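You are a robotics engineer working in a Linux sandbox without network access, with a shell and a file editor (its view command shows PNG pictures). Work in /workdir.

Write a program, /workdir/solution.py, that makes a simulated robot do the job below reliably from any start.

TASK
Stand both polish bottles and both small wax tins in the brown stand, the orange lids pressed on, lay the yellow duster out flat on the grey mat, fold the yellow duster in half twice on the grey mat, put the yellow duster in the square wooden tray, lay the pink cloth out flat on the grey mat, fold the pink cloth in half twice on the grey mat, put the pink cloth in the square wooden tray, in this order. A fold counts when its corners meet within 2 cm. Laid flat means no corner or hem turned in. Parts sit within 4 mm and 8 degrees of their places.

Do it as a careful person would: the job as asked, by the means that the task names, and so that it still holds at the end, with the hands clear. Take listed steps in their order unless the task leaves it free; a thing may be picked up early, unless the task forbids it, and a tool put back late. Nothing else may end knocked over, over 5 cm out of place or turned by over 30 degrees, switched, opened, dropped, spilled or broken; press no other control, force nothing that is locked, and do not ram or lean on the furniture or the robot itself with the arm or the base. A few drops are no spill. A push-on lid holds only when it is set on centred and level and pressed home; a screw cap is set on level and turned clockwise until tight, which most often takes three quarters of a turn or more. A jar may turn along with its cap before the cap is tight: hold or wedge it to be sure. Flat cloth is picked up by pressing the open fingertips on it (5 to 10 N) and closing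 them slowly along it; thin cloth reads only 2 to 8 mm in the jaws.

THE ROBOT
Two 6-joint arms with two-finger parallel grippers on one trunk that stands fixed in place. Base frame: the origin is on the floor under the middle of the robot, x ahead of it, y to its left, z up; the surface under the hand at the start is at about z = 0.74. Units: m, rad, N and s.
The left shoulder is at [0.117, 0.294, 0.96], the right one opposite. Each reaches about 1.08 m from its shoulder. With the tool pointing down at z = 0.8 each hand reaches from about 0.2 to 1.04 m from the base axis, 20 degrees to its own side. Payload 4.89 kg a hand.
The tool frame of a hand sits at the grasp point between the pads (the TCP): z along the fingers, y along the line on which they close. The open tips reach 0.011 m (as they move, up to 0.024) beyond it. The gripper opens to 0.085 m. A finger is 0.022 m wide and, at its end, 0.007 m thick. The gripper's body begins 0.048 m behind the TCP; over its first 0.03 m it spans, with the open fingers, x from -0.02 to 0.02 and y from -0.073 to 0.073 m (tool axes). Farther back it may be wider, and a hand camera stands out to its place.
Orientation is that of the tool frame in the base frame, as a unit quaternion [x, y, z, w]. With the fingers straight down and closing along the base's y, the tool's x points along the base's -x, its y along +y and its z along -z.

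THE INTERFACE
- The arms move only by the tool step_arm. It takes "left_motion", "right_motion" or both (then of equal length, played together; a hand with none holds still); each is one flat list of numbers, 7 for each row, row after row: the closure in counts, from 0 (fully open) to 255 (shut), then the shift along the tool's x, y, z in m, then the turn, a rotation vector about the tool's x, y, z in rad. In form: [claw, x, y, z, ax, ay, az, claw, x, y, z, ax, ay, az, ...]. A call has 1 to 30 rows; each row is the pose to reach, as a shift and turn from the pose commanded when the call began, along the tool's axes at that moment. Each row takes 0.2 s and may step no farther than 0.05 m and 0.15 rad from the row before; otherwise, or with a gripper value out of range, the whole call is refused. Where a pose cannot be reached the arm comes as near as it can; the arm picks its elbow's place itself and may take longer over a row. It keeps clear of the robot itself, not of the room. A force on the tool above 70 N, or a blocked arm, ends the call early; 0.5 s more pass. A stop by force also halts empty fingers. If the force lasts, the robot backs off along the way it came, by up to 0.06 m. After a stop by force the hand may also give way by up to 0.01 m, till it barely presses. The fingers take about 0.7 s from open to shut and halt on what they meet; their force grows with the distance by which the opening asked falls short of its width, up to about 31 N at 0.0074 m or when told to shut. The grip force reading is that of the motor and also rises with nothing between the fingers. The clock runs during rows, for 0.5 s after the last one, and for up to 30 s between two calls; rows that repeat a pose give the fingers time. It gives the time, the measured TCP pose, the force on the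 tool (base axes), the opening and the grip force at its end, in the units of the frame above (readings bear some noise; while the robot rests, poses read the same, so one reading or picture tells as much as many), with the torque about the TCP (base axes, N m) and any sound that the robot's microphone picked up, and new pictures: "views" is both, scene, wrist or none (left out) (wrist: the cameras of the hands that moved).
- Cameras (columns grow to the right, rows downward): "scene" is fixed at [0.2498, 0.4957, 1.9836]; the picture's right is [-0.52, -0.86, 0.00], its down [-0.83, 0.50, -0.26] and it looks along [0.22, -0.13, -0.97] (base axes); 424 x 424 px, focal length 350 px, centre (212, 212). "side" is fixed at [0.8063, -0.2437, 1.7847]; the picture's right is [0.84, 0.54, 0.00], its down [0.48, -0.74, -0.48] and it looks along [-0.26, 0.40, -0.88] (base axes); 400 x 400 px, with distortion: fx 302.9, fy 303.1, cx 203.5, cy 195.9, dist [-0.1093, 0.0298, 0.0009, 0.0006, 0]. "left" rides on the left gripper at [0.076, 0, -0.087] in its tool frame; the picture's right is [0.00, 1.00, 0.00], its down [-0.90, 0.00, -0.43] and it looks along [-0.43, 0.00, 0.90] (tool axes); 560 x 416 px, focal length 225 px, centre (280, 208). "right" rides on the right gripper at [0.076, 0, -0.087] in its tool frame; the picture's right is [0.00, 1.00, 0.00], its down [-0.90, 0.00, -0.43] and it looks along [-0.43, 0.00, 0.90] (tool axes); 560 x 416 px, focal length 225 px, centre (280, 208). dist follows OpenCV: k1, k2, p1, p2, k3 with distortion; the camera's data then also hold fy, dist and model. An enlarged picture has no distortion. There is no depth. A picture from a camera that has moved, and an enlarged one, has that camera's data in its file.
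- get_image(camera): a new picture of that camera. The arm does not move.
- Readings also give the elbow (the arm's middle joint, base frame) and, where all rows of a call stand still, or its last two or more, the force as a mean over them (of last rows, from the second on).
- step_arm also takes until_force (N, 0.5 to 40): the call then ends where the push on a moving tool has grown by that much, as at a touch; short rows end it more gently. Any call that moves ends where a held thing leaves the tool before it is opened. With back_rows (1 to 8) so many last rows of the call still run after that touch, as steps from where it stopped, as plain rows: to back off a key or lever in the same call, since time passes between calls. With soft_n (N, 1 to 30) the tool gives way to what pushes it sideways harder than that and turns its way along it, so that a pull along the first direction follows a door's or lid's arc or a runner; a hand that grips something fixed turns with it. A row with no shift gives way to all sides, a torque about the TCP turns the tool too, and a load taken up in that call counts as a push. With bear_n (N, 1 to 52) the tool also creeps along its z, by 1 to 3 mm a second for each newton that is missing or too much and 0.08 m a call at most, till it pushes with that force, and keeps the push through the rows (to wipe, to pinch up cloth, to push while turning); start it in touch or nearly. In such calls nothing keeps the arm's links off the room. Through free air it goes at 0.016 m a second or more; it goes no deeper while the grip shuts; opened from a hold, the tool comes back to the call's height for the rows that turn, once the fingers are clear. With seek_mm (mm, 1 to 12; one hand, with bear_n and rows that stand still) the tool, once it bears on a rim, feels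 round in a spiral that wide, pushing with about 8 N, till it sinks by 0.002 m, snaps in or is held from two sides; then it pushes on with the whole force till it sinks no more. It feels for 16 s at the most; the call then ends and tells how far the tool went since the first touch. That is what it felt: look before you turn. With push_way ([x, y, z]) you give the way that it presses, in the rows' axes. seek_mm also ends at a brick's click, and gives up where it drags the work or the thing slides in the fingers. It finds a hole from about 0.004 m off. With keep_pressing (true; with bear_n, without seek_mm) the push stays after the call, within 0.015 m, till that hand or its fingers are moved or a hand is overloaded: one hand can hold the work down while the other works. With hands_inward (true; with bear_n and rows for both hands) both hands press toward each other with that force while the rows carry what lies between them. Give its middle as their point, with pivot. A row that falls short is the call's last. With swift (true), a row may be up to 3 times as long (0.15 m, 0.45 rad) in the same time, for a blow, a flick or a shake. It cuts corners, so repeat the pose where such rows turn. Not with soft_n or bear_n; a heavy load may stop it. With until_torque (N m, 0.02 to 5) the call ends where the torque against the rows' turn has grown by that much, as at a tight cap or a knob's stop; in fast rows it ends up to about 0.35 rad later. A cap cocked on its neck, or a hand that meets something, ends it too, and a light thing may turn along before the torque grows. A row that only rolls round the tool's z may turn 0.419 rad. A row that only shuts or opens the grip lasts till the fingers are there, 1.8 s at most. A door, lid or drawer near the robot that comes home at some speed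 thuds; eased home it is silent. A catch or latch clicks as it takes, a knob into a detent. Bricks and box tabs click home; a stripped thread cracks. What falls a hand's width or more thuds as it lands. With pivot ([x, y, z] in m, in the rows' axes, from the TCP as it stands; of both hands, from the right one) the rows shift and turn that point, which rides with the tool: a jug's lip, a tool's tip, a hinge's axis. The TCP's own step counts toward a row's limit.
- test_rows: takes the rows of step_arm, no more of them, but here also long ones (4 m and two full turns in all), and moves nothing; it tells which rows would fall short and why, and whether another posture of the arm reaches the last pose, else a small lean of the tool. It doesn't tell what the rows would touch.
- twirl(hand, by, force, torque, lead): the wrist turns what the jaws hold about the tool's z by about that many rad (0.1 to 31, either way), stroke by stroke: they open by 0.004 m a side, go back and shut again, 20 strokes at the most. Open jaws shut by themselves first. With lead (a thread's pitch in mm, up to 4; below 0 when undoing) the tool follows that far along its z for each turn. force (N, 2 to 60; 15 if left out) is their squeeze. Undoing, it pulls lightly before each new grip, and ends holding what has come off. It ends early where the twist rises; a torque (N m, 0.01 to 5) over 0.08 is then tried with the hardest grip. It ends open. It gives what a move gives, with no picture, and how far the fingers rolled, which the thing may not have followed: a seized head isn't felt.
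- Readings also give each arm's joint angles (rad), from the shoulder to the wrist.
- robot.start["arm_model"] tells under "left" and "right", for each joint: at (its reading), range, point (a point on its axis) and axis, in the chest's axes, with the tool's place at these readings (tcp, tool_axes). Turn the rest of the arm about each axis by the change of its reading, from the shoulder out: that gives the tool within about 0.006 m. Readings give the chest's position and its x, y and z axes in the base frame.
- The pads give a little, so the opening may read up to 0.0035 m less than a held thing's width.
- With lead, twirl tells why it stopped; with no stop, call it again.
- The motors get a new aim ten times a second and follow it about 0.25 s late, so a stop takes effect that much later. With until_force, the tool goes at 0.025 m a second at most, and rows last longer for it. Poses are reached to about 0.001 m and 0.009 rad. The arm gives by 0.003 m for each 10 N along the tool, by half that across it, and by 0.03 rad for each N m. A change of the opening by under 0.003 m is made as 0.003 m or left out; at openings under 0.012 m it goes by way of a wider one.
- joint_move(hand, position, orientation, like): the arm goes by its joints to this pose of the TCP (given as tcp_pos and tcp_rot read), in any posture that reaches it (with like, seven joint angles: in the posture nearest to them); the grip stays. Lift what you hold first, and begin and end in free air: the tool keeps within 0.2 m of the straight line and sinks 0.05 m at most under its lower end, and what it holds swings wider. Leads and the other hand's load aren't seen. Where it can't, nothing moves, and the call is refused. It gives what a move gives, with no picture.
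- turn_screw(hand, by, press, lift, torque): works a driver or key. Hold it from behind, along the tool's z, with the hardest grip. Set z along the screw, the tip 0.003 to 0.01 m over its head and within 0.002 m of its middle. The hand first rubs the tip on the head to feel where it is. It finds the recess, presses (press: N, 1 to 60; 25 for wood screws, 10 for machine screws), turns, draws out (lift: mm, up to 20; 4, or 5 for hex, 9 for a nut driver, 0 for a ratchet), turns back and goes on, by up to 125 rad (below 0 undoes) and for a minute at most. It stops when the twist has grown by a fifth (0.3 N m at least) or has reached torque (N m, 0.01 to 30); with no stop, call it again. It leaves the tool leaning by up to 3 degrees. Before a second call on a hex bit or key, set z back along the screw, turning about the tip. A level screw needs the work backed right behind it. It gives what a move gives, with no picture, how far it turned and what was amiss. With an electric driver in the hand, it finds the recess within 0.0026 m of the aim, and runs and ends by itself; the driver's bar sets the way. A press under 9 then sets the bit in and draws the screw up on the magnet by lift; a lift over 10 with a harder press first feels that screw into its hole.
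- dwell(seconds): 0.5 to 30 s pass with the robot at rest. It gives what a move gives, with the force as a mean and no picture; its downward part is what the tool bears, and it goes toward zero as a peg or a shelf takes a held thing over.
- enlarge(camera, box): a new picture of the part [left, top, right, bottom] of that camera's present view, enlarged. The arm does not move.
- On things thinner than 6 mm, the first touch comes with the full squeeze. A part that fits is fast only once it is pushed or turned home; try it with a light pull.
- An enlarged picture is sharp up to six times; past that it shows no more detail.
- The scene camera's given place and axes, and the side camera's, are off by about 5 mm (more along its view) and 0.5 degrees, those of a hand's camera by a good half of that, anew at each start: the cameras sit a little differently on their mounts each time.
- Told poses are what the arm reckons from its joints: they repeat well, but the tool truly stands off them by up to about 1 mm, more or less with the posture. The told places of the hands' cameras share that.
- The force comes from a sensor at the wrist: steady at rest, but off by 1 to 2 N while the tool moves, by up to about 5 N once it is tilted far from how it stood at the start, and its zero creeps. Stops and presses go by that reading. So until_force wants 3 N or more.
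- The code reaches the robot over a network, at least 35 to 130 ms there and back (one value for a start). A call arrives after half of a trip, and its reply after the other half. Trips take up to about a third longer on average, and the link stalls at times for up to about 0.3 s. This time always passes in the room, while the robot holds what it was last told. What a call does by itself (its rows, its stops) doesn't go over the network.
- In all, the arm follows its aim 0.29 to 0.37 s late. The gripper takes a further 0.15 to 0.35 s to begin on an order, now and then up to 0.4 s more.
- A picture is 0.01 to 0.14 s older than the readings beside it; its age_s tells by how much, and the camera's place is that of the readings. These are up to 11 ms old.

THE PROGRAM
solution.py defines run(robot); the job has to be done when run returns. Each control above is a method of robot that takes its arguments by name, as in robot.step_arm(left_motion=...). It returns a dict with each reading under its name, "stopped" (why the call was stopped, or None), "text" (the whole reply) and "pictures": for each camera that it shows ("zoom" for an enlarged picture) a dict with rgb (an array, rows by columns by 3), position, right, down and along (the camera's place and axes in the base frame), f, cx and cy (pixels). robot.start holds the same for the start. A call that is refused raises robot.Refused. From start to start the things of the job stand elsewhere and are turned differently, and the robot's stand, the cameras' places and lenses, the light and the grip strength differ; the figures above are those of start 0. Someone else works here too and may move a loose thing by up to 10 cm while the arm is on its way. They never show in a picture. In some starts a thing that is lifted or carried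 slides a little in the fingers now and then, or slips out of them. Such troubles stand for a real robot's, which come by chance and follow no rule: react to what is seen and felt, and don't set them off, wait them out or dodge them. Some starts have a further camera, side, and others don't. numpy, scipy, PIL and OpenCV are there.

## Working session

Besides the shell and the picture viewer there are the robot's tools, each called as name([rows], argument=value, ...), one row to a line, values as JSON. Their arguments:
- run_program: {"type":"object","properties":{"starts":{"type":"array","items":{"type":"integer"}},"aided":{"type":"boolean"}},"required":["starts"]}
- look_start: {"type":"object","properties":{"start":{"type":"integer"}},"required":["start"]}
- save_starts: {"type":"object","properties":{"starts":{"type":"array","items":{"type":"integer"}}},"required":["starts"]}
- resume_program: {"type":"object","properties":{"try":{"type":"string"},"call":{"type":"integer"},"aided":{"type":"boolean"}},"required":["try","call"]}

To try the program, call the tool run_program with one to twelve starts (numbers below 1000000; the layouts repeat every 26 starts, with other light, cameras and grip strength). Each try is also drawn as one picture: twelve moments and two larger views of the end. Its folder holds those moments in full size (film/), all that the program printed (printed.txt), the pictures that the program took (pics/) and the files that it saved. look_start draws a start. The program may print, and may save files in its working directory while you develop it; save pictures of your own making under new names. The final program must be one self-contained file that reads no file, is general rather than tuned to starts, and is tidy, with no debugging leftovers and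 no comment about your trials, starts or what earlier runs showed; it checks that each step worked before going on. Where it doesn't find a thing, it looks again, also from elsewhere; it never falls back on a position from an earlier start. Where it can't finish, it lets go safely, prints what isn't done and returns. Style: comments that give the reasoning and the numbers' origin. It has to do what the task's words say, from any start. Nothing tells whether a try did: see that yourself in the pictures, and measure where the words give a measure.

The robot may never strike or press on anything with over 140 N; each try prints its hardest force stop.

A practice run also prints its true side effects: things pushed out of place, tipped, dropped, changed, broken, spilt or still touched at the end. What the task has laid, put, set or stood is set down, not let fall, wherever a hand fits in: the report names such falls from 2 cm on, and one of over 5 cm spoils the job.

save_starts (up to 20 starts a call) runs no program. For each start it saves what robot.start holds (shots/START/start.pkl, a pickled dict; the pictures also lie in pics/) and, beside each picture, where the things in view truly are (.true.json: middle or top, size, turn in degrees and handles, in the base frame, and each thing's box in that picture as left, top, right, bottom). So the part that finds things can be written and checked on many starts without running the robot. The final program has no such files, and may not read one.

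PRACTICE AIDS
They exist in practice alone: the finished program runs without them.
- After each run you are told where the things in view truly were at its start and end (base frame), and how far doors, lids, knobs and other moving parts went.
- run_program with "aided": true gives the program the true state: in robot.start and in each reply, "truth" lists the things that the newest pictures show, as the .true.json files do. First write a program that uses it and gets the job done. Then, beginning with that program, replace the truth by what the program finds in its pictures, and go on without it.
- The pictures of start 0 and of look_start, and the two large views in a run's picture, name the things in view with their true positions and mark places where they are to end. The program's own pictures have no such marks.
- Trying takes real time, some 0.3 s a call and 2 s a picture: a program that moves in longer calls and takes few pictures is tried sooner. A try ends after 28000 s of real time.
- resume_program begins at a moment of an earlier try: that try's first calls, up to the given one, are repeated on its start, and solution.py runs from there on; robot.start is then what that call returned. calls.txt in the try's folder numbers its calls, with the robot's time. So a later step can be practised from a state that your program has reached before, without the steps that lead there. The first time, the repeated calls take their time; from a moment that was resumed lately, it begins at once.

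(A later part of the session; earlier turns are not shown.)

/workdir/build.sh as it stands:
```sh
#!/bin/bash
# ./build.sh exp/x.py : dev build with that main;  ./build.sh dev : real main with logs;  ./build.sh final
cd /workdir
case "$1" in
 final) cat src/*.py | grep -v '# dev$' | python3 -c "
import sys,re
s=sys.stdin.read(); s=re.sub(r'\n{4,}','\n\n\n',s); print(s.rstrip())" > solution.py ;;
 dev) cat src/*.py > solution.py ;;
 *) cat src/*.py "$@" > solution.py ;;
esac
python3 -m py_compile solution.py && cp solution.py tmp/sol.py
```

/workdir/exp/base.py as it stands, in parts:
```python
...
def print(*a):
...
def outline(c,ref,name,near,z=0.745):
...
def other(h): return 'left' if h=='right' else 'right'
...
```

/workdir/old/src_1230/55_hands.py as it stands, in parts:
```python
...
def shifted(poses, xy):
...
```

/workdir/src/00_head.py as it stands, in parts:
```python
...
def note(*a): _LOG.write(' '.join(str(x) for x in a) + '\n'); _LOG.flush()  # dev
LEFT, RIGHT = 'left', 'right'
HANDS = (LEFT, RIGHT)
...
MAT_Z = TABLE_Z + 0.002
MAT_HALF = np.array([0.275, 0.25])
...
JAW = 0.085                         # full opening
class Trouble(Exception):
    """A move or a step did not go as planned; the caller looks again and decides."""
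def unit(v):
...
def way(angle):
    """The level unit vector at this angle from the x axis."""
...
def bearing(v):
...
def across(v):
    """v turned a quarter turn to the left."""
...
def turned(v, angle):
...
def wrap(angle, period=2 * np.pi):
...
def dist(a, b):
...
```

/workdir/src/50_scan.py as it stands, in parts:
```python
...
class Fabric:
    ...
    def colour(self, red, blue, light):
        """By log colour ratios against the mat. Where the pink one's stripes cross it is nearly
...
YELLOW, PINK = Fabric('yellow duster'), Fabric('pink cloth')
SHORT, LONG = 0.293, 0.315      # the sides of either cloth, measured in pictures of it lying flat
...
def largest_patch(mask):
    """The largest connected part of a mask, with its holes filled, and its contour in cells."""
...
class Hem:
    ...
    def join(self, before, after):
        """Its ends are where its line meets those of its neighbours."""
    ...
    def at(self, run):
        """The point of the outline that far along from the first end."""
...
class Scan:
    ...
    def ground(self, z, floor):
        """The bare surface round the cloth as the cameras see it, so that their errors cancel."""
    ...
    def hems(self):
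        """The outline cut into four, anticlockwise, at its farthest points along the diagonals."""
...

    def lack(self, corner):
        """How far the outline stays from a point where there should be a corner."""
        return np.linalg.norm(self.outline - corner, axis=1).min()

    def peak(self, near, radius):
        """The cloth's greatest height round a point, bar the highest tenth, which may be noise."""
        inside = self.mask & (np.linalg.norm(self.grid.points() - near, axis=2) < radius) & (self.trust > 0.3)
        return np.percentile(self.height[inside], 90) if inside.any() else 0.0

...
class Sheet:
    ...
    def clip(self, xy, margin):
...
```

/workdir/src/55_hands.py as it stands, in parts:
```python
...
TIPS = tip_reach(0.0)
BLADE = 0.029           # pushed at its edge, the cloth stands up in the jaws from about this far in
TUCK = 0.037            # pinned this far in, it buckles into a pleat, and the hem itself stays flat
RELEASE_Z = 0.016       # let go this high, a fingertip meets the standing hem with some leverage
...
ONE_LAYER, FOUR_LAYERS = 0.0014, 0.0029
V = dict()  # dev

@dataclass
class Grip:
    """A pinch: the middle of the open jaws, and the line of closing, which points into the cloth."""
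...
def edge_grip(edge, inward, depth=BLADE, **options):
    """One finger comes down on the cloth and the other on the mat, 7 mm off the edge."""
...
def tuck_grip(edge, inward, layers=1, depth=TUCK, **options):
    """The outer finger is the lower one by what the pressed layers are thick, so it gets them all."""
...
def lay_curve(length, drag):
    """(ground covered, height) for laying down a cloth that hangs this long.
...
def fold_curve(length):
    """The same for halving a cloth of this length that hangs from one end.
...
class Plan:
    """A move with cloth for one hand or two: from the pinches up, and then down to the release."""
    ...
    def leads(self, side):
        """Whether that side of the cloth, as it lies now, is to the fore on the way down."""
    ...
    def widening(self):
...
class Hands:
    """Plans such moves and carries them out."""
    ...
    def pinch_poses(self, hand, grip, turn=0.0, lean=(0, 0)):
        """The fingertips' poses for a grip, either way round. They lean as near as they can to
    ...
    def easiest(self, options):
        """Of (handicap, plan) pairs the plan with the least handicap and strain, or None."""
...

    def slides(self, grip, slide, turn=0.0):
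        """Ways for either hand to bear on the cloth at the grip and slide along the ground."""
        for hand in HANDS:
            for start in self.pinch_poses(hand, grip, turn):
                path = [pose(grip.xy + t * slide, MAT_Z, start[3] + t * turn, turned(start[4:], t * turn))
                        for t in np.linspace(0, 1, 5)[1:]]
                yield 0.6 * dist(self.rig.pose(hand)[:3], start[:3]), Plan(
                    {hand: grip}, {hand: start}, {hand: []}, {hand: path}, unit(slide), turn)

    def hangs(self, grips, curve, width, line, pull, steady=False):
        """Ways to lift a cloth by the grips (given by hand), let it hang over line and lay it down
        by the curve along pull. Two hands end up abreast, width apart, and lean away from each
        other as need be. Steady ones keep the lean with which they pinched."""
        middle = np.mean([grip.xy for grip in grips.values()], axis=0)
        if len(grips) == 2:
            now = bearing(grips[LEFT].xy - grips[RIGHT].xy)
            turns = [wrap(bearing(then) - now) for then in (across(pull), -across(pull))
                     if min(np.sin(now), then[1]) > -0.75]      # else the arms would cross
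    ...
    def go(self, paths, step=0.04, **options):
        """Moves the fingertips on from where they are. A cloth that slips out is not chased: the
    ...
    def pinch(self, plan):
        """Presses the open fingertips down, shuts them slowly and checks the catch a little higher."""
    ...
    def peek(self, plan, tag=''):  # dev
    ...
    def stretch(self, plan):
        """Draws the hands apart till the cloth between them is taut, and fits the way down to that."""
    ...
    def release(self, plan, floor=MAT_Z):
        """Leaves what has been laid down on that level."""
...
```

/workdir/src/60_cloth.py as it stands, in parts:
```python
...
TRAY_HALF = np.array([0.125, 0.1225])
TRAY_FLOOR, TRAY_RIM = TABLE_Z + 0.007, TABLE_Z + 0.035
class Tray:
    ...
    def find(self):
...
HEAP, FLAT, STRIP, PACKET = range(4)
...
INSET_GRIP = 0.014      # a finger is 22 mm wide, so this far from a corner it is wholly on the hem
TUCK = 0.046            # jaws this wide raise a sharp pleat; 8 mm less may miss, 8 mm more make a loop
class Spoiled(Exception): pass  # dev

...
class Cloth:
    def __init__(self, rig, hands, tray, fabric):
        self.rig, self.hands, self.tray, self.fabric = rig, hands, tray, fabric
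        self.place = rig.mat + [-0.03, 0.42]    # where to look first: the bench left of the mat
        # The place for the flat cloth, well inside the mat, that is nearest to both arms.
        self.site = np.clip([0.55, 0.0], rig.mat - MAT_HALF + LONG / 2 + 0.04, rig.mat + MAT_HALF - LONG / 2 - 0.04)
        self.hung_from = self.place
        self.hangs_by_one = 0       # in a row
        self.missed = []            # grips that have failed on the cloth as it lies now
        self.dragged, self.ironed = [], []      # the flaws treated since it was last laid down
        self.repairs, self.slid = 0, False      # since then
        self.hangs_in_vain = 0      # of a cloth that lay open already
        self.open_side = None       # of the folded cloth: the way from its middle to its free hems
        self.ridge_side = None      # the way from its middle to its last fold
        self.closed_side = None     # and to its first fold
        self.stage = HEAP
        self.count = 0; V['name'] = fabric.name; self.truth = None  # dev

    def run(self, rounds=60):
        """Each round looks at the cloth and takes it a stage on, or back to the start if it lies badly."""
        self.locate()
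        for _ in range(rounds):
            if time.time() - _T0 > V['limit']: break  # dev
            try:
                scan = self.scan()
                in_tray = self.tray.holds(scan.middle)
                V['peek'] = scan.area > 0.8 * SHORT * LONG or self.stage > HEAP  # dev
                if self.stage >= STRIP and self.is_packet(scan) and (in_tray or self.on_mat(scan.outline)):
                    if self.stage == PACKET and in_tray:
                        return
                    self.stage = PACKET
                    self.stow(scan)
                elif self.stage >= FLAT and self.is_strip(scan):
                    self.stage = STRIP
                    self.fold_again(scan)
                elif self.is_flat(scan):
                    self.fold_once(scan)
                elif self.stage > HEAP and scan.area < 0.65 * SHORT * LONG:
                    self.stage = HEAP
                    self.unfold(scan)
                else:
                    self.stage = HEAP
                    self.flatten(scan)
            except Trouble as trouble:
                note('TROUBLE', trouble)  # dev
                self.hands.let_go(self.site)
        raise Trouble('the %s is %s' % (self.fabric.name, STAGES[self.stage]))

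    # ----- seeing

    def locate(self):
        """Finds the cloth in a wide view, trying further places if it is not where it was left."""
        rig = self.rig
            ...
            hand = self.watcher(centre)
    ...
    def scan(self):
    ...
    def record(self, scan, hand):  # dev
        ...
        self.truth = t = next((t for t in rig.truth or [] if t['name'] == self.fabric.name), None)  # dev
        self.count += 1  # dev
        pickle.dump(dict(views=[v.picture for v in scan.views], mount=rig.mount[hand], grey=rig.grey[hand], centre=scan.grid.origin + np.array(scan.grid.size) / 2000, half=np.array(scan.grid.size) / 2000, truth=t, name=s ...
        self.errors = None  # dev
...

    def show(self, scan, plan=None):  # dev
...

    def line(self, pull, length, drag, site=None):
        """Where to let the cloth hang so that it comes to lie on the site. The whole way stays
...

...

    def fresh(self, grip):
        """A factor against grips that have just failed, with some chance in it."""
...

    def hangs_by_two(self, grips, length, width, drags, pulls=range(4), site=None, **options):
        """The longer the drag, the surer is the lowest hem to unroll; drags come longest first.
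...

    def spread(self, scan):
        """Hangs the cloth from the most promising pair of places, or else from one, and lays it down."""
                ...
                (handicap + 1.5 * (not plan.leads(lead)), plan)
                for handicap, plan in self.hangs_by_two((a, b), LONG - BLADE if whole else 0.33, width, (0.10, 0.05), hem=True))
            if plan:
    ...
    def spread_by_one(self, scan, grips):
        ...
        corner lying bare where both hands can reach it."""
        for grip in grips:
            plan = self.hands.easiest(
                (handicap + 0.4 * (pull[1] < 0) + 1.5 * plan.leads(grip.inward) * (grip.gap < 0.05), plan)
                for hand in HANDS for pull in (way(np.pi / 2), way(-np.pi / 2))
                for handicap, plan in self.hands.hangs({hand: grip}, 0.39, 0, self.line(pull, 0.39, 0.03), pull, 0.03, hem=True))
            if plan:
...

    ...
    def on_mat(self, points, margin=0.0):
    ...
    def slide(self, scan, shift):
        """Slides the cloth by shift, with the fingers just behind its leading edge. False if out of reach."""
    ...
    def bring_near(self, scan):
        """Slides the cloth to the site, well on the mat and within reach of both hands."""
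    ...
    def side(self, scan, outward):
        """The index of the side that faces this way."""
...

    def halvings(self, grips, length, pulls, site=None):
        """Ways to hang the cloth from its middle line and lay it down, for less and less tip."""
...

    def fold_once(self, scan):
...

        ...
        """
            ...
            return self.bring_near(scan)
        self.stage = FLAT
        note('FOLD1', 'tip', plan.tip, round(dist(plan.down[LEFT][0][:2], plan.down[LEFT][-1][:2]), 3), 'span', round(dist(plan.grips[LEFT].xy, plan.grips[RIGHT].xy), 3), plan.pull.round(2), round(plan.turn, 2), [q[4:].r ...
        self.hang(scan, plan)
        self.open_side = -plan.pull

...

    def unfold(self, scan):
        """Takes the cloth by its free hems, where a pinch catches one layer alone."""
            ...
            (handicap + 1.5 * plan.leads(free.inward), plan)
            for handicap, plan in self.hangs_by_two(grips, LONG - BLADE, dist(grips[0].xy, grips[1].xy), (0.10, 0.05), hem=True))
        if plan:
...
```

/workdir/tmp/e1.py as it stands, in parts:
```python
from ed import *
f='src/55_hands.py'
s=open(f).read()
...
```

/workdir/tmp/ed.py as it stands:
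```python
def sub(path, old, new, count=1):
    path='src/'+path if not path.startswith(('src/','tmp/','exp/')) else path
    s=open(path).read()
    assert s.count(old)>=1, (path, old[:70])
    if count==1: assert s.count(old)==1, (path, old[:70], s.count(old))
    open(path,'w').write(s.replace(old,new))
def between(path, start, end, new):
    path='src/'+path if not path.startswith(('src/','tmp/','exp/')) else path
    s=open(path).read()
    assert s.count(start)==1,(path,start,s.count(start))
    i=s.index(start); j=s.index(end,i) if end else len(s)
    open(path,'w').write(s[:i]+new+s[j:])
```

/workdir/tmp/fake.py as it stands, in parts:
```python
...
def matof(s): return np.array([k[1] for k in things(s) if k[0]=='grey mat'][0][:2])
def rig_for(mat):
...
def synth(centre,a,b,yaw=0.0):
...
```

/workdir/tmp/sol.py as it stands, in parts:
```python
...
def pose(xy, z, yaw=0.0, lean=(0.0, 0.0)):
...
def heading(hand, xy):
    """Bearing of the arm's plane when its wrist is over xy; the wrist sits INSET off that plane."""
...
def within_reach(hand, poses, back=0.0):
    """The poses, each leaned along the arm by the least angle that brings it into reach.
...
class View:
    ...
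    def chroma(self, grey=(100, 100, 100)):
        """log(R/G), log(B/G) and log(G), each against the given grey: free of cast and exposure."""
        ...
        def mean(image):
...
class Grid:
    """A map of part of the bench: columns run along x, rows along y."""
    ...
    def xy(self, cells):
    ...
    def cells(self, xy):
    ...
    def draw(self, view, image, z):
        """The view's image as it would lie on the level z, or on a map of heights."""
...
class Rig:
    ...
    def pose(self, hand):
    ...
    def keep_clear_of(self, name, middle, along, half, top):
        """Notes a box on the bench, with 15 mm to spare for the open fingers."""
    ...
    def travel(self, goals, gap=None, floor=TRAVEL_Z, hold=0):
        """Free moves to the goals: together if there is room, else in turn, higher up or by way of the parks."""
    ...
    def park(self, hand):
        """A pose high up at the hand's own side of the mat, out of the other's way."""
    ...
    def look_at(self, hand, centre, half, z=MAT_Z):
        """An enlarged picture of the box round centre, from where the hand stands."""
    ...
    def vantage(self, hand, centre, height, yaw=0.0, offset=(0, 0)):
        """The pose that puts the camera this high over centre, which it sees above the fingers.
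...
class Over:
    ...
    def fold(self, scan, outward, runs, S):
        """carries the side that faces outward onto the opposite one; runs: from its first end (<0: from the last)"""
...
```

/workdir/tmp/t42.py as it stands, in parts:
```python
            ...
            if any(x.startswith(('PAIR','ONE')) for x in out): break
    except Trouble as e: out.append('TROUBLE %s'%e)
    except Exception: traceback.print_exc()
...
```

```bash
cd /workdir; cat > tmp/e2.py <<'EOF'
from ed import *
between('55_hands.py','    def slides(self','    def hangs(self','''    def slides(self, grip, slide, turn=0.0):
        """Ways for either hand to bear on the cloth at the grip, turn it and slide it along the ground."""
        for hand in HANDS:
            for start in self.pinch_poses(hand, grip, turn):
                path = [pose(grip.xy, MAT_Z, start[3] + by, turned(start[4:], by)) for by in (turn / 2, turn) if turn]
                path.append(shifted(path[-1] if turn else start, slide))
                # A lean along the line of closing, for the sake of reach, would lift one fingertip.
                rock = np.abs((within_reach(hand, path, TIPS) - path)[:, 4:] @ turned(grip.inward, turn)).max()
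                yield 0.6 * dist(self.rig.pose(hand)[:3], start[:3]) + 4 * rock, Plan(
                    {hand: grip}, {hand: start}, {hand: []}, {hand: path}, unit(slide), turn)

''')
f='60_cloth.py'
sub(f,"TUCK = 0.046            # jaws this wide raise a sharp pleat; 8 mm less may miss, 8 mm more make a loop\n","")
between(f,'    def line(self, pull','    def fresh(self','''    def line(self, curve, pull, middle):
        """Where to let the cloth hang so that the middle of the hands' way comes near that place. All
        of it stays over the mat, so a cloth that slips out falls neither off the bench nor on the stand."""
        low, high = curve[:, 0].min(), curve[:, 0].max()
        slack = np.maximum(MAT_HALF - [0.05, 0.04] - (high - low) / 2 * np.abs(pull), 0)
        return np.clip(middle, self.rig.mat - slack, self.rig.mat + slack) - (high + low) / 2 * pull

    def lift(self, scan, plan):
        self.show(scan, plan)  # dev
        self.missed += [grip.xy for grip in plan.grips.values()]
        self.hands.pinch(plan)
        self.missed, self.dragged, self.ironed, self.repairs, self.slid = [], [], [], 0, False
        self.hands.go(plan.up, 0.035)

    def hang(self, scan, plan):
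        self.lift(scan, plan)
        if len(plan.grips) == 2 and plan.widening() > 0.01:
            self.hands.stretch(plan)
        self.hands.go(plan.down, 0.03)
        self.hands.release(plan)
        self.hung_from = np.mean([path[-1][:2] for path in plan.down.values()], axis=0)
        hung = np.mean([path[0][2] for path in plan.down.values()]) - MAT_Z - 0.025
        self.place = self.hung_from - (hung / 2 - 0.015) * plan.pull

''')
between(f,'    def hangs_by_two(self','    def spread(self','''    def hangs_by_two(self, grips, length, width):
        """The longer the drag, the surer is the lowest hem to unroll."""
        for order, k, drag in itertools.product((grips, grips[::-1]), range(4), (0.10, 0.05)):
            pull, curve = way(k * np.pi / 2), lay_curve(length, drag)
            line = self.line(curve, pull, self.site - (drag + BLADE) / 2 * pull)
            for handicap, plan in self.hands.hangs(dict(zip(HANDS, order)), curve, width, line, pull):
                yield handicap + 8 * (0.10 - drag), plan

''')
sub(f,"LONG - BLADE if whole else 0.33, width, (0.10, 0.05), hem=True))","LONG - BLADE if whole else 0.33, width))")
sub(f,'''        for grip in grips:
            plan = self.hands.easiest(''','''        curve = lay_curve(0.39, 0.03)
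        for grip in grips:
            plan = self.hands.easiest(''')
sub(f,"self.hands.hangs({hand: grip}, 0.39, 0, self.line(pull, 0.39, 0.03), pull, 0.03, hem=True))","self.hands.hangs({hand: grip}, curve, 0, self.line(curve, pull, self.site - 0.03 * pull), pull))")
sub(f,"dist(grips[0].xy, grips[1].xy), (0.10, 0.05), hem=True))","dist(grips[0].xy, grips[1].xy)))")
sub(f,'''        self.ridge_side = None      # the way from its middle to its last fold
        self.closed_side = None     # and to its first fold
''','''        self.ridge_side = None      # and to its second fold
''')
between(f,'    def halvings(self','    def unfold(self','''    def halvings(self, grips, length, pulls, site):
        """Ways to take the cloth by these grips on one end and lay it down halved, near the site."""
        curve, inward = fold_curve(length), grips[0].inward
        for order, pull in itertools.product((grips, grips[::-1]), pulls):
            line = self.line(curve, pull, site - 0.02 * pull)
            for handicap, plan in self.hands.hangs(dict(zip(HANDS, order)), curve, dist(*(g.xy for g in grips)), line, pull, steady=True):
                if plan.leads(-inward):
                    yield handicap, plan

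    def free_corner(self, hand, near, outward):
        """The corner of the half that lies already, as seen by the hand that holds the other."""
        view, grid = self.rig.look_at(hand, near, 0.07), Grid(near, 0.06, 0.001)
        cloth = grid.draw(view, self.fabric.colour(*view.chroma(self.rig.grey[hand])) * view.free(), MAT_Z + 0.003)
        self.sight = grid, grid.draw(view, view.rgb, MAT_Z + 0.003)[:, :, ::-1].copy()  # dev
        with suppress(Trouble):
            corner = tip_of(grid.xy(largest_patch(cloth > 0.5)[1]), outward)
            if dist(corner, near) < 0.05:
                return corner
        return near

    def halve(self, scan, plan, corners, short=0.0, layers=1):
        """Carries out a fold. Before the upper half comes down, the hands look where the lower one
        has come to lie, and aim the held corners (given by hand) at its corners, less short."""
        hands = self.hands
        self.lift(scan, plan)
        hands.peek(plan, 'up')  # dev
        hands.go({hand: path[:6] for hand, path in plan.down.items()}, 0.025)
        hands.peek(plan, 'half')  # dev
        ends = {hand: path[-1][:2] for hand, path in plan.down.items()}
        middle = np.mean(list(ends.values()), axis=0)
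        held, free = [], []
        for hand, corner in corners.items():
            held.append(ends[hand] + turned(corner - plan.grips[hand].held, plan.turn))
            free.append(self.free_corner(hand, held[-1], unit(ends[hand] - middle) + plan.pull) - short * plan.pull)
            for p, c in ((held[-1], (255, 0, 0)), (free[-1], (0, 0, 255))): cv2.circle(self.sight[1], tuple(self.sight[0].cells(p).round().astype(int).tolist()), 2, c, -1)  # dev
            cv2.imwrite('sight_%s_%s.png' % (V['tag'], hand), self.sight[1])  # dev
            t = next((t for t in self.rig.truth or [] if t['name'] == V.get('name')), None)  # dev
            if t: note('    seen', ((free[-1] + short * plan.pull - np.array(sorted(t['own_corners'], key=lambda c: dist(c, [*held[-1], MAT_Z]))[:layers])[:, :2]) @ np.array([plan.pull, unit(ends[hand] - middle)]).T * 1000).round().tolist(), 'aim', ((free[-1] - held[-1]) @ np.array([plan.pull, unit(ends[hand] - middle)]).T * 1000).round().tolist())  # dev
        angle = wrap(bearing(free[0] - free[1]) - bearing(held[0] - held[1])) if len(held) == 2 else 0.0
        paths = {}
        for hand, end in ends.items():
            aim = np.mean(free, axis=0) + turned(end - np.mean(held, axis=0), angle)
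            paths[hand] = [q + share * np.r_[aim - end, 0, angle, 0, 0] for q, share in zip(plan.down[hand][6:], (0.5, 0.85, 1))]
        hands.go(paths, 0.015)
        hands.release(plan, MAT_Z + 0.003 * layers)
        hands.peek(plan, 'gone')  # dev
        self.place = self.hung_from = middle - 0.04 * plan.pull

    def fold_once(self, scan):
        """Both hands take a hem and halve the cloth sideways: only a strip that lies lengthwise can
        be taken by both hands again. A short hem is best, as it leaves the wider strip; and one with
        flat corners, as those of the other hem are turned face down, which flattens them."""
        def options():
            for hem, far in zip(scan.hems, scan.hems[2:] + scan.hems[:2]):
                grips = [tuck_grip(hem.at(run), hem.inward) for run in (0.032, hem.length - 0.032)]
                curl = max(scan.peak(end, 0.03) for end in hem.ends)
                for handicap, plan in self.halvings(grips, dist(hem.middle, far.middle), (way(np.pi / 2), way(-np.pi / 2)), self.near(0.1)):
                    yield handicap + 25 * curl + 30 * (hem.length - SHORT), plan

        plan = self.on_mat(scan.outline, 0.004) and self.hands.easiest(options())
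        if not plan or (dist(scan.middle, self.site) > 0.06 and max(np.hypot(*q[4:]) for q in plan.starts.values()) > 0.25):
            return self.bring_near(scan)
        self.stage = FLAT
        note('FOLD1', 'span', round(dist(plan.grips[LEFT].xy, plan.grips[RIGHT].xy), 3), plan.pull.round(2), round(plan.turn, 2), [q[4:].round(2) for q in plan.starts.values()])  # dev
        self.halve(scan, plan, {hand: scan.corner_by(grip.xy) for hand, grip in plan.grips.items()})
        self.open_side = plan.pull

    def fold_again(self, scan):
        """The same with both layers of one end of the strip. All four corners of the cloth come
        together at its open side, so that hand stands upright, which is surest to catch both layers.
        Round the fold the outer layer has 13 mm farther to go, and the held corners split that."""
        free = self.side(scan, self.open_side)

        def options():
            for sense, inset in itertools.product((1, -1), (0.044, 0.036, 0.028)):
                hem, far = scan.hems[(free + sense) % 4], scan.hems[(free - sense) % 4]
                runs = np.array([inset, hem.length - 0.022]) if sense == 1 else np.array([hem.length - inset, 0.022])
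                depth = TUCK + 0.002 * len(self.missed)
                grips = [tuck_grip(hem.at(runs[0]), hem.inward, 2, depth, least=FOUR_LAYERS, upright=True),
                         tuck_grip(hem.at(runs[1]), hem.inward, 2, depth)]
                curl = scan.peak(hem.ends[int(sense < 0)], 0.03)
                for handicap, plan in self.halvings(grips, dist(hem.middle, far.middle), (way(0), way(np.pi)), self.near(0.1)):
                    yield handicap + 25 * curl + 30 * (0.044 - inset), plan

        plan = self.hands.easiest(options())
        if not plan:
            site = self.near(0.1, 0.17)
            if dist(scan.middle, site) > 0.02 and self.slide(scan, site - scan.middle):
                return
            raise Trouble('no second fold is within reach')
        note('FOLD2', 'span', round(dist(plan.grips[LEFT].xy, plan.grips[RIGHT].xy), 3), plan.pull.round(2), round(plan.turn, 2), [q[4:].round(2) for q in plan.starts.values()])  # dev
        self.halve(scan, plan, {hand: scan.corner_by(grip.xy) for hand, grip in plan.grips.items() if grip.upright}, 0.005, 2)
        self.ridge_side, self.open_side = -plan.pull, plan.pull

    def stow(self, scan):
        """Slides the folded cloth to the mat's edge before the tray, its second fold to the fore,
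        and from there draws it over the rim. Hung up and laid down again, its layers would shift."""
        self.tray.find()
        ridge = scan.hems[self.side(scan, self.ridge_side)]
        pull = max(way(bearing(self.tray.along) + np.arange(4) * np.pi / 2).T, key=lambda axis: -axis[1])
        shift = self.tray.middle - 0.27 * pull - scan.middle
        turn = wrap(bearing(pull) - bearing(-ridge.inward))
        if abs(turn) < 0.12 and abs(shift @ across(pull)) < 0.015 and abs(shift @ pull) < 0.05:
            return self.trail(scan, ridge, pull, turn)
        plan = self.hands.easiest(option for k in range(8)
                                  for option in self.hands.slides(Grip(scan.middle, way(k * np.pi / 8), 0.06, 5), shift, turn))
        if not plan:
            raise Trouble('the way to the tray is out of reach')
        note('SHIFT', list(plan.starts), shift.round(3), round(turn, 2), [within_reach(h, p, TIPS)[:, 4:].round(2).tolist() for h, p in plan.down.items()])  # dev
        self.show(scan, plan)  # dev
        self.hands.drag(plan)
        self.place = scan.middle + shift
        self.ridge_side, self.open_side = pull, -pull

    def trail(self, scan, ridge, pull, turn):
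        """Pinched 26 mm deep, the fold stands up in the jaws with all four layers: 8 mm less catches
        the outer layer alone, and 8 mm more bunches them. The fingertips pass 17 mm over the rim.

        The first cloth is drawn on till the open fingers are 8 mm short of the far wall. The second
        is laid down as soon as it is in, so that it is not dragged over the first.
        """
        rig, tray = self.rig, self.tray
        grip = edge_grip(ridge.at(ridge.length / 2), ridge.inward, 0.026 + 0.002 * len(self.missed), tilt=-0.08, least=FOUR_LAYERS)
        high, low = TRAY_RIM + 0.017, tray.level + RELEASE_Z
        if tray.level == TRAY_FLOOR:
            curve = [(-0.16, high), (0, high), (0.05, high - 0.005), (0.078, low)]
        else:
            curve = [(-0.16, high), (-0.09, high + 0.005), (-0.03, high + 0.03), (0.005, high + 0.025), (0.035, low)]

        def options():
            for hand in HANDS:
                for start in self.hands.pinch_poses(hand, grip):
                    path = [pose(tray.middle + run * pull, z, start[3] + turn, start[4:] + grip.tilt * grip.inward) for run, z in curve]
                    yield 0, Plan({hand: grip}, {hand: start}, {hand: path[:-1]}, {hand: path[-1:]}, pull, turn)

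        rig.boxes.pop('tray')
        try:
            plan = self.hands.easiest(options())
            if not plan:
                raise Trouble('the way to the tray is out of reach')
            note('STOW', list(plan.starts), round(turn, 2), [q[3:].round(2) for q in plan.starts.values()], [within_reach(h, p, TIPS)[:, 4:].round(2).tolist() for h, p in plan.down.items()])  # dev
            self.missed.append(grip.xy)
            self.show(scan, plan)  # dev
            self.hands.pinch(plan)
            self.hands.go(plan.up, 0.012)
            self.hands.go(plan.down, 0.005, until_force=6)
            self.hands.release(plan)
        finally:
            rig.keep_clear_of('tray', tray.middle, tray.along, TRAY_HALF, TRAY_RIM)
        self.place = self.hung_from = tray.middle

''')
sub(f,'''        # The place for the flat cloth, well inside the mat, that is nearest to both arms.
        self.site = np.clip([0.55, 0.0], rig.mat - MAT_HALF + LONG / 2 + 0.04, rig.mat + MAT_HALF - LONG / 2 - 0.04)
''','''        self.site = self.near(LONG / 2 + 0.04)      # for the flat cloth
''')
sub(f,'''    # ----- seeing
''','''    def near(self, margin, margin_x=None):
        """The place, that far inside the mat, which is nearest to both arms."""
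        slack = MAT_HALF - [margin_x or margin, margin]
        return np.clip([0.55, 0.0], self.rig.mat - slack, self.rig.mat + slack)

    # ----- seeing
''')
sub(f,"        self.count += 1  # dev\n","        self.count += 1; V['tag'] = '%s%02d' % (self.fabric.name[0], self.count)  # dev\n")
sub(f,"V['peek'] = scan.area > 0.8 * SHORT * LONG or self.stage > HEAP  # dev","V['peek'] = self.stage > HEAP  # dev")
sub(f,"        self.stage = FLAT\n","        self.stage = FLAT\n        V['peek'] = True  # dev\n")
f='50_scan.py'
sub(f,'''@dataclass
class Corner:''','''def tip_of(outline, outward):
    """The point of an outline that reaches farthest that way."""
    return outline[np.argmax(outline @ outward)]


@dataclass
class Corner:''')
between(f,'    def lack(self','    def peak(self','''    def corner_by(self, near):
        """The outline's tip at that corner of the four which is nearest to a point."""
        k = int(np.argmin([dist(hem.ends[0], near) for hem in self.hems]))
        return tip_of(self.outline, -self.hems[k].inward - self.hems[k - 1].inward)

''')
EOF
PYTHONPATH=tmp python3 tmp/e2.py; grep -n "lack(" src/*; ./build.sh dev
cat > tmp/t22.py <<'EOF'
from fake import *
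import traceback
out=[]
sol.note=lambda *a: out.append(' '.join(map(str,a))) if not str(a[0]).startswith(('  bear','  shut','  lifted','  laid','  ironed','  stretch','  !!','  plans')) else None
class P: pass
Hands.peek=lambda *a: None
cv2.imwrite=lambda *a: None
def fc(self,hand,near,outward):
    self.sight=Grid(near,0.06,0.001),np.zeros((120,120,3),'u1'); return near+[0.004,-0.005]
Cloth.free_corner=fc
V['tag']='x'
for s in map(int,sys.argv[1:]):
    mat=matof(s); print('==',s,mat)
    for rep in range(2):
        rig=rig_for(mat); tray=Tray(rig); tray.middle,tray.along=mat+[0.2,-0.42],way(1.5+0.14*rep)
        tray.find=lambda: rig.travel({LEFT: rig.park(LEFT), RIGHT: rig.vantage(RIGHT, tray.middle, 0.42, heading(RIGHT, tray.middle))}, JAW, hold=2)
        rig.truth=[]
        h=Hands(rig); h.chance=np.random.default_rng(s)
        c=Cloth(rig,h,tray,PINK); out.clear(); T=time.time()
        try:
            sc=synth(c.site,0.292,0.313,0.05+rep*np.pi/2)
            c.fold_once(sc)
            if c.open_side is None: raise Trouble('no fold1')
            w=0.158 if float(out[-1].split()[2] if out[-1].startswith('FOLD1') else [o for o in out if o.startswith('FOLD1')][0].split()[2])<0.24 else 0.147
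            y=bearing(c.open_side); sc=synth(c.place,w,0.293 if w>0.15 else 0.313,y); out.append(str((c.place-mat).round(2)))
            c.fold_again(sc)
            if c.ridge_side is None:
                out.append('SLID'); sc=synth(c.place,w,0.293 if w>0.15 else 0.313,y); c.fold_again(sc)
            sc=synth(c.place,0.148,0.158,bearing(c.ridge_side))
            out.append('%s %s'%(c.on_mat(sc.outline),(c.place-mat).round(2)))
            c.stow(sc)
            sc=synth(c.place,0.148,0.158,bearing(c.ridge_side))
            c.stow(sc)
        except Trouble as e: out.append('TROUBLE %s'%e)
        except Exception: traceback.print_exc()
        print('  ',' | '.join(x.strip().replace('array','').replace(' ','') for x in out),'%.1fs'%(time.time()-T))
EOF
export PYTHONPATH=$PYTHONPATH:tmp; python3 tmp/t22.py 0 1 2 3
```

```text
== 0 [0.605 0.405]
   FOLD1span0.227[0.-1.]-0.05[([-0.2,0.01]),([0.2,0.03])] | [-0.05-0.12] | FOLD2span0.098[-1.0.]0.0[([0.04,-0.55]),([0.04,0.])] | True[-0.05-0.15] | SHIFT['left'][0.267-0.001]-1.64[[[0.0,0.0],[0.0,-0.0],[0.0,0.0]]] | STOW['left']0.0[([-0.07,0.01,0.08])][[[0.0,0.0]]] 1.1s
   FOLD1span0.247[0.-1.]-0.05[([-0.,0.02]),([-0.,0.02])] | [-0.05-0.12] | FOLD2span0.08[1.0.]0.0[([-0.04,-0.44]),([-0.04,0.22])] | True[-0.06-0.15] | SHIFT['left'][0.238-0.001]1.64[[[0.0,0.0],[0.0,0.0],[0.0,0.0]]] | STOW['left']0.0[([0.07,-0.01,0.08])][[[0.02,-0.01]]] 1.1s
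== 1 [0.755 0.205]
   FOLD1span0.227[0.-1.]-0.05[([-0.,0.02]),([-0.,0.02])] | [-0.18-0.12] | FOLD2span0.098[1.0.]0.0[([-0.04,-0.55]),([-0.04,-0.])] | True[-0.11-0.15] | SHIFT['left'][0.326-0.001]1.5[[[0.0,0.0],[0.0,0.0],[0.31,-0.08]]] | TROUBLEthewaytothetrayisoutofreach 1.2s
   FOLD1span0.227[0.1.]-1.62[([0.02,0.]),([0.02,0.])] | [-0.18-0.08] | FOLD2span0.098[-1.0.]0.0[([0.04,-0.]),([0.04,0.55])] | travel0.0112 | True[-0.13-0.15] | SHIFT['left'][0.315-0.001]-1.5[[[0.0,0.0],[0.0,0.0],[0.15,-0.04]]] | STOW['right']0.0[([0.07,0.32,0.1])][[[0.33,0.02]]] 1.0s
== 2 [0.555 0.505]
   FOLD1span0.249[0.1.]-1.62[([0.02,0.]),([0.02,0.])] | [-0.01-0.09] | FOLD2span0.08[-1.0.]0.0[([0.04,-0.33]),([0.04,0.33])] | True[-0.-0.15] | SHIFT['left'][0.222-0.001]-1.64[[[0.0,0.0],[0.0,-0.0],[0.0,0.0]]] | STOW['left']0.0[([-0.07,0.01,0.08])][[[0.0,0.0]]] 1.0s
   FOLD1span0.247[0.-1.]-0.05[([-0.,0.02]),([-0.,0.02])] | [-0.01-0.12] | FOLD2span0.08[1.0.]0.0[([-0.04,-0.33]),([-0.04,0.55])] | travel0.0282 | True[-0.01-0.15] | SHIFT['left'][0.188-0.001]1.64[[[0.0,0.0],[0.0,0.0],[0.0,0.0]]] | STOW['left']0.0[([0.07,-0.01,0.08])][[[0.0,0.0]]] 1.1s
== 3 [0.605 0.355]
   FOLD1span0.227[0.-1.]-0.05[([-0.,0.02]),([-0.,0.02])] | [-0.05-0.12] | FOLD2span0.098[1.0.]0.0[([-0.04,-0.55]),([-0.04,0.])] | True[-0.06-0.15] | SHIFT['left'][0.281-0.001]1.5[[[0.0,0.0],[0.0,0.0],[0.0,0.0]]] | STOW['left']0.0[([-0.07,0.01,0.08])][[[0.09,-0.05]]] 1.2s
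   FOLD1span0.247[0.-1.]-0.05[([-0.,0.02]),([-0.,0.02])] | [-0.05-0.12] | FOLD2span0.096[1.0.]0.0[([-0.04,-0.55]),([-0.04,-0.])] | True[-0.06-0.15] | SHIFT['left'][0.238-0.001]1.64[[[0.0,0.0],[0.0,0.0],[0.0,0.0]]] | STOW['right']0.0[([0.07,0.1,0.09])][[[0.11,0.01]]] 1.3s
```

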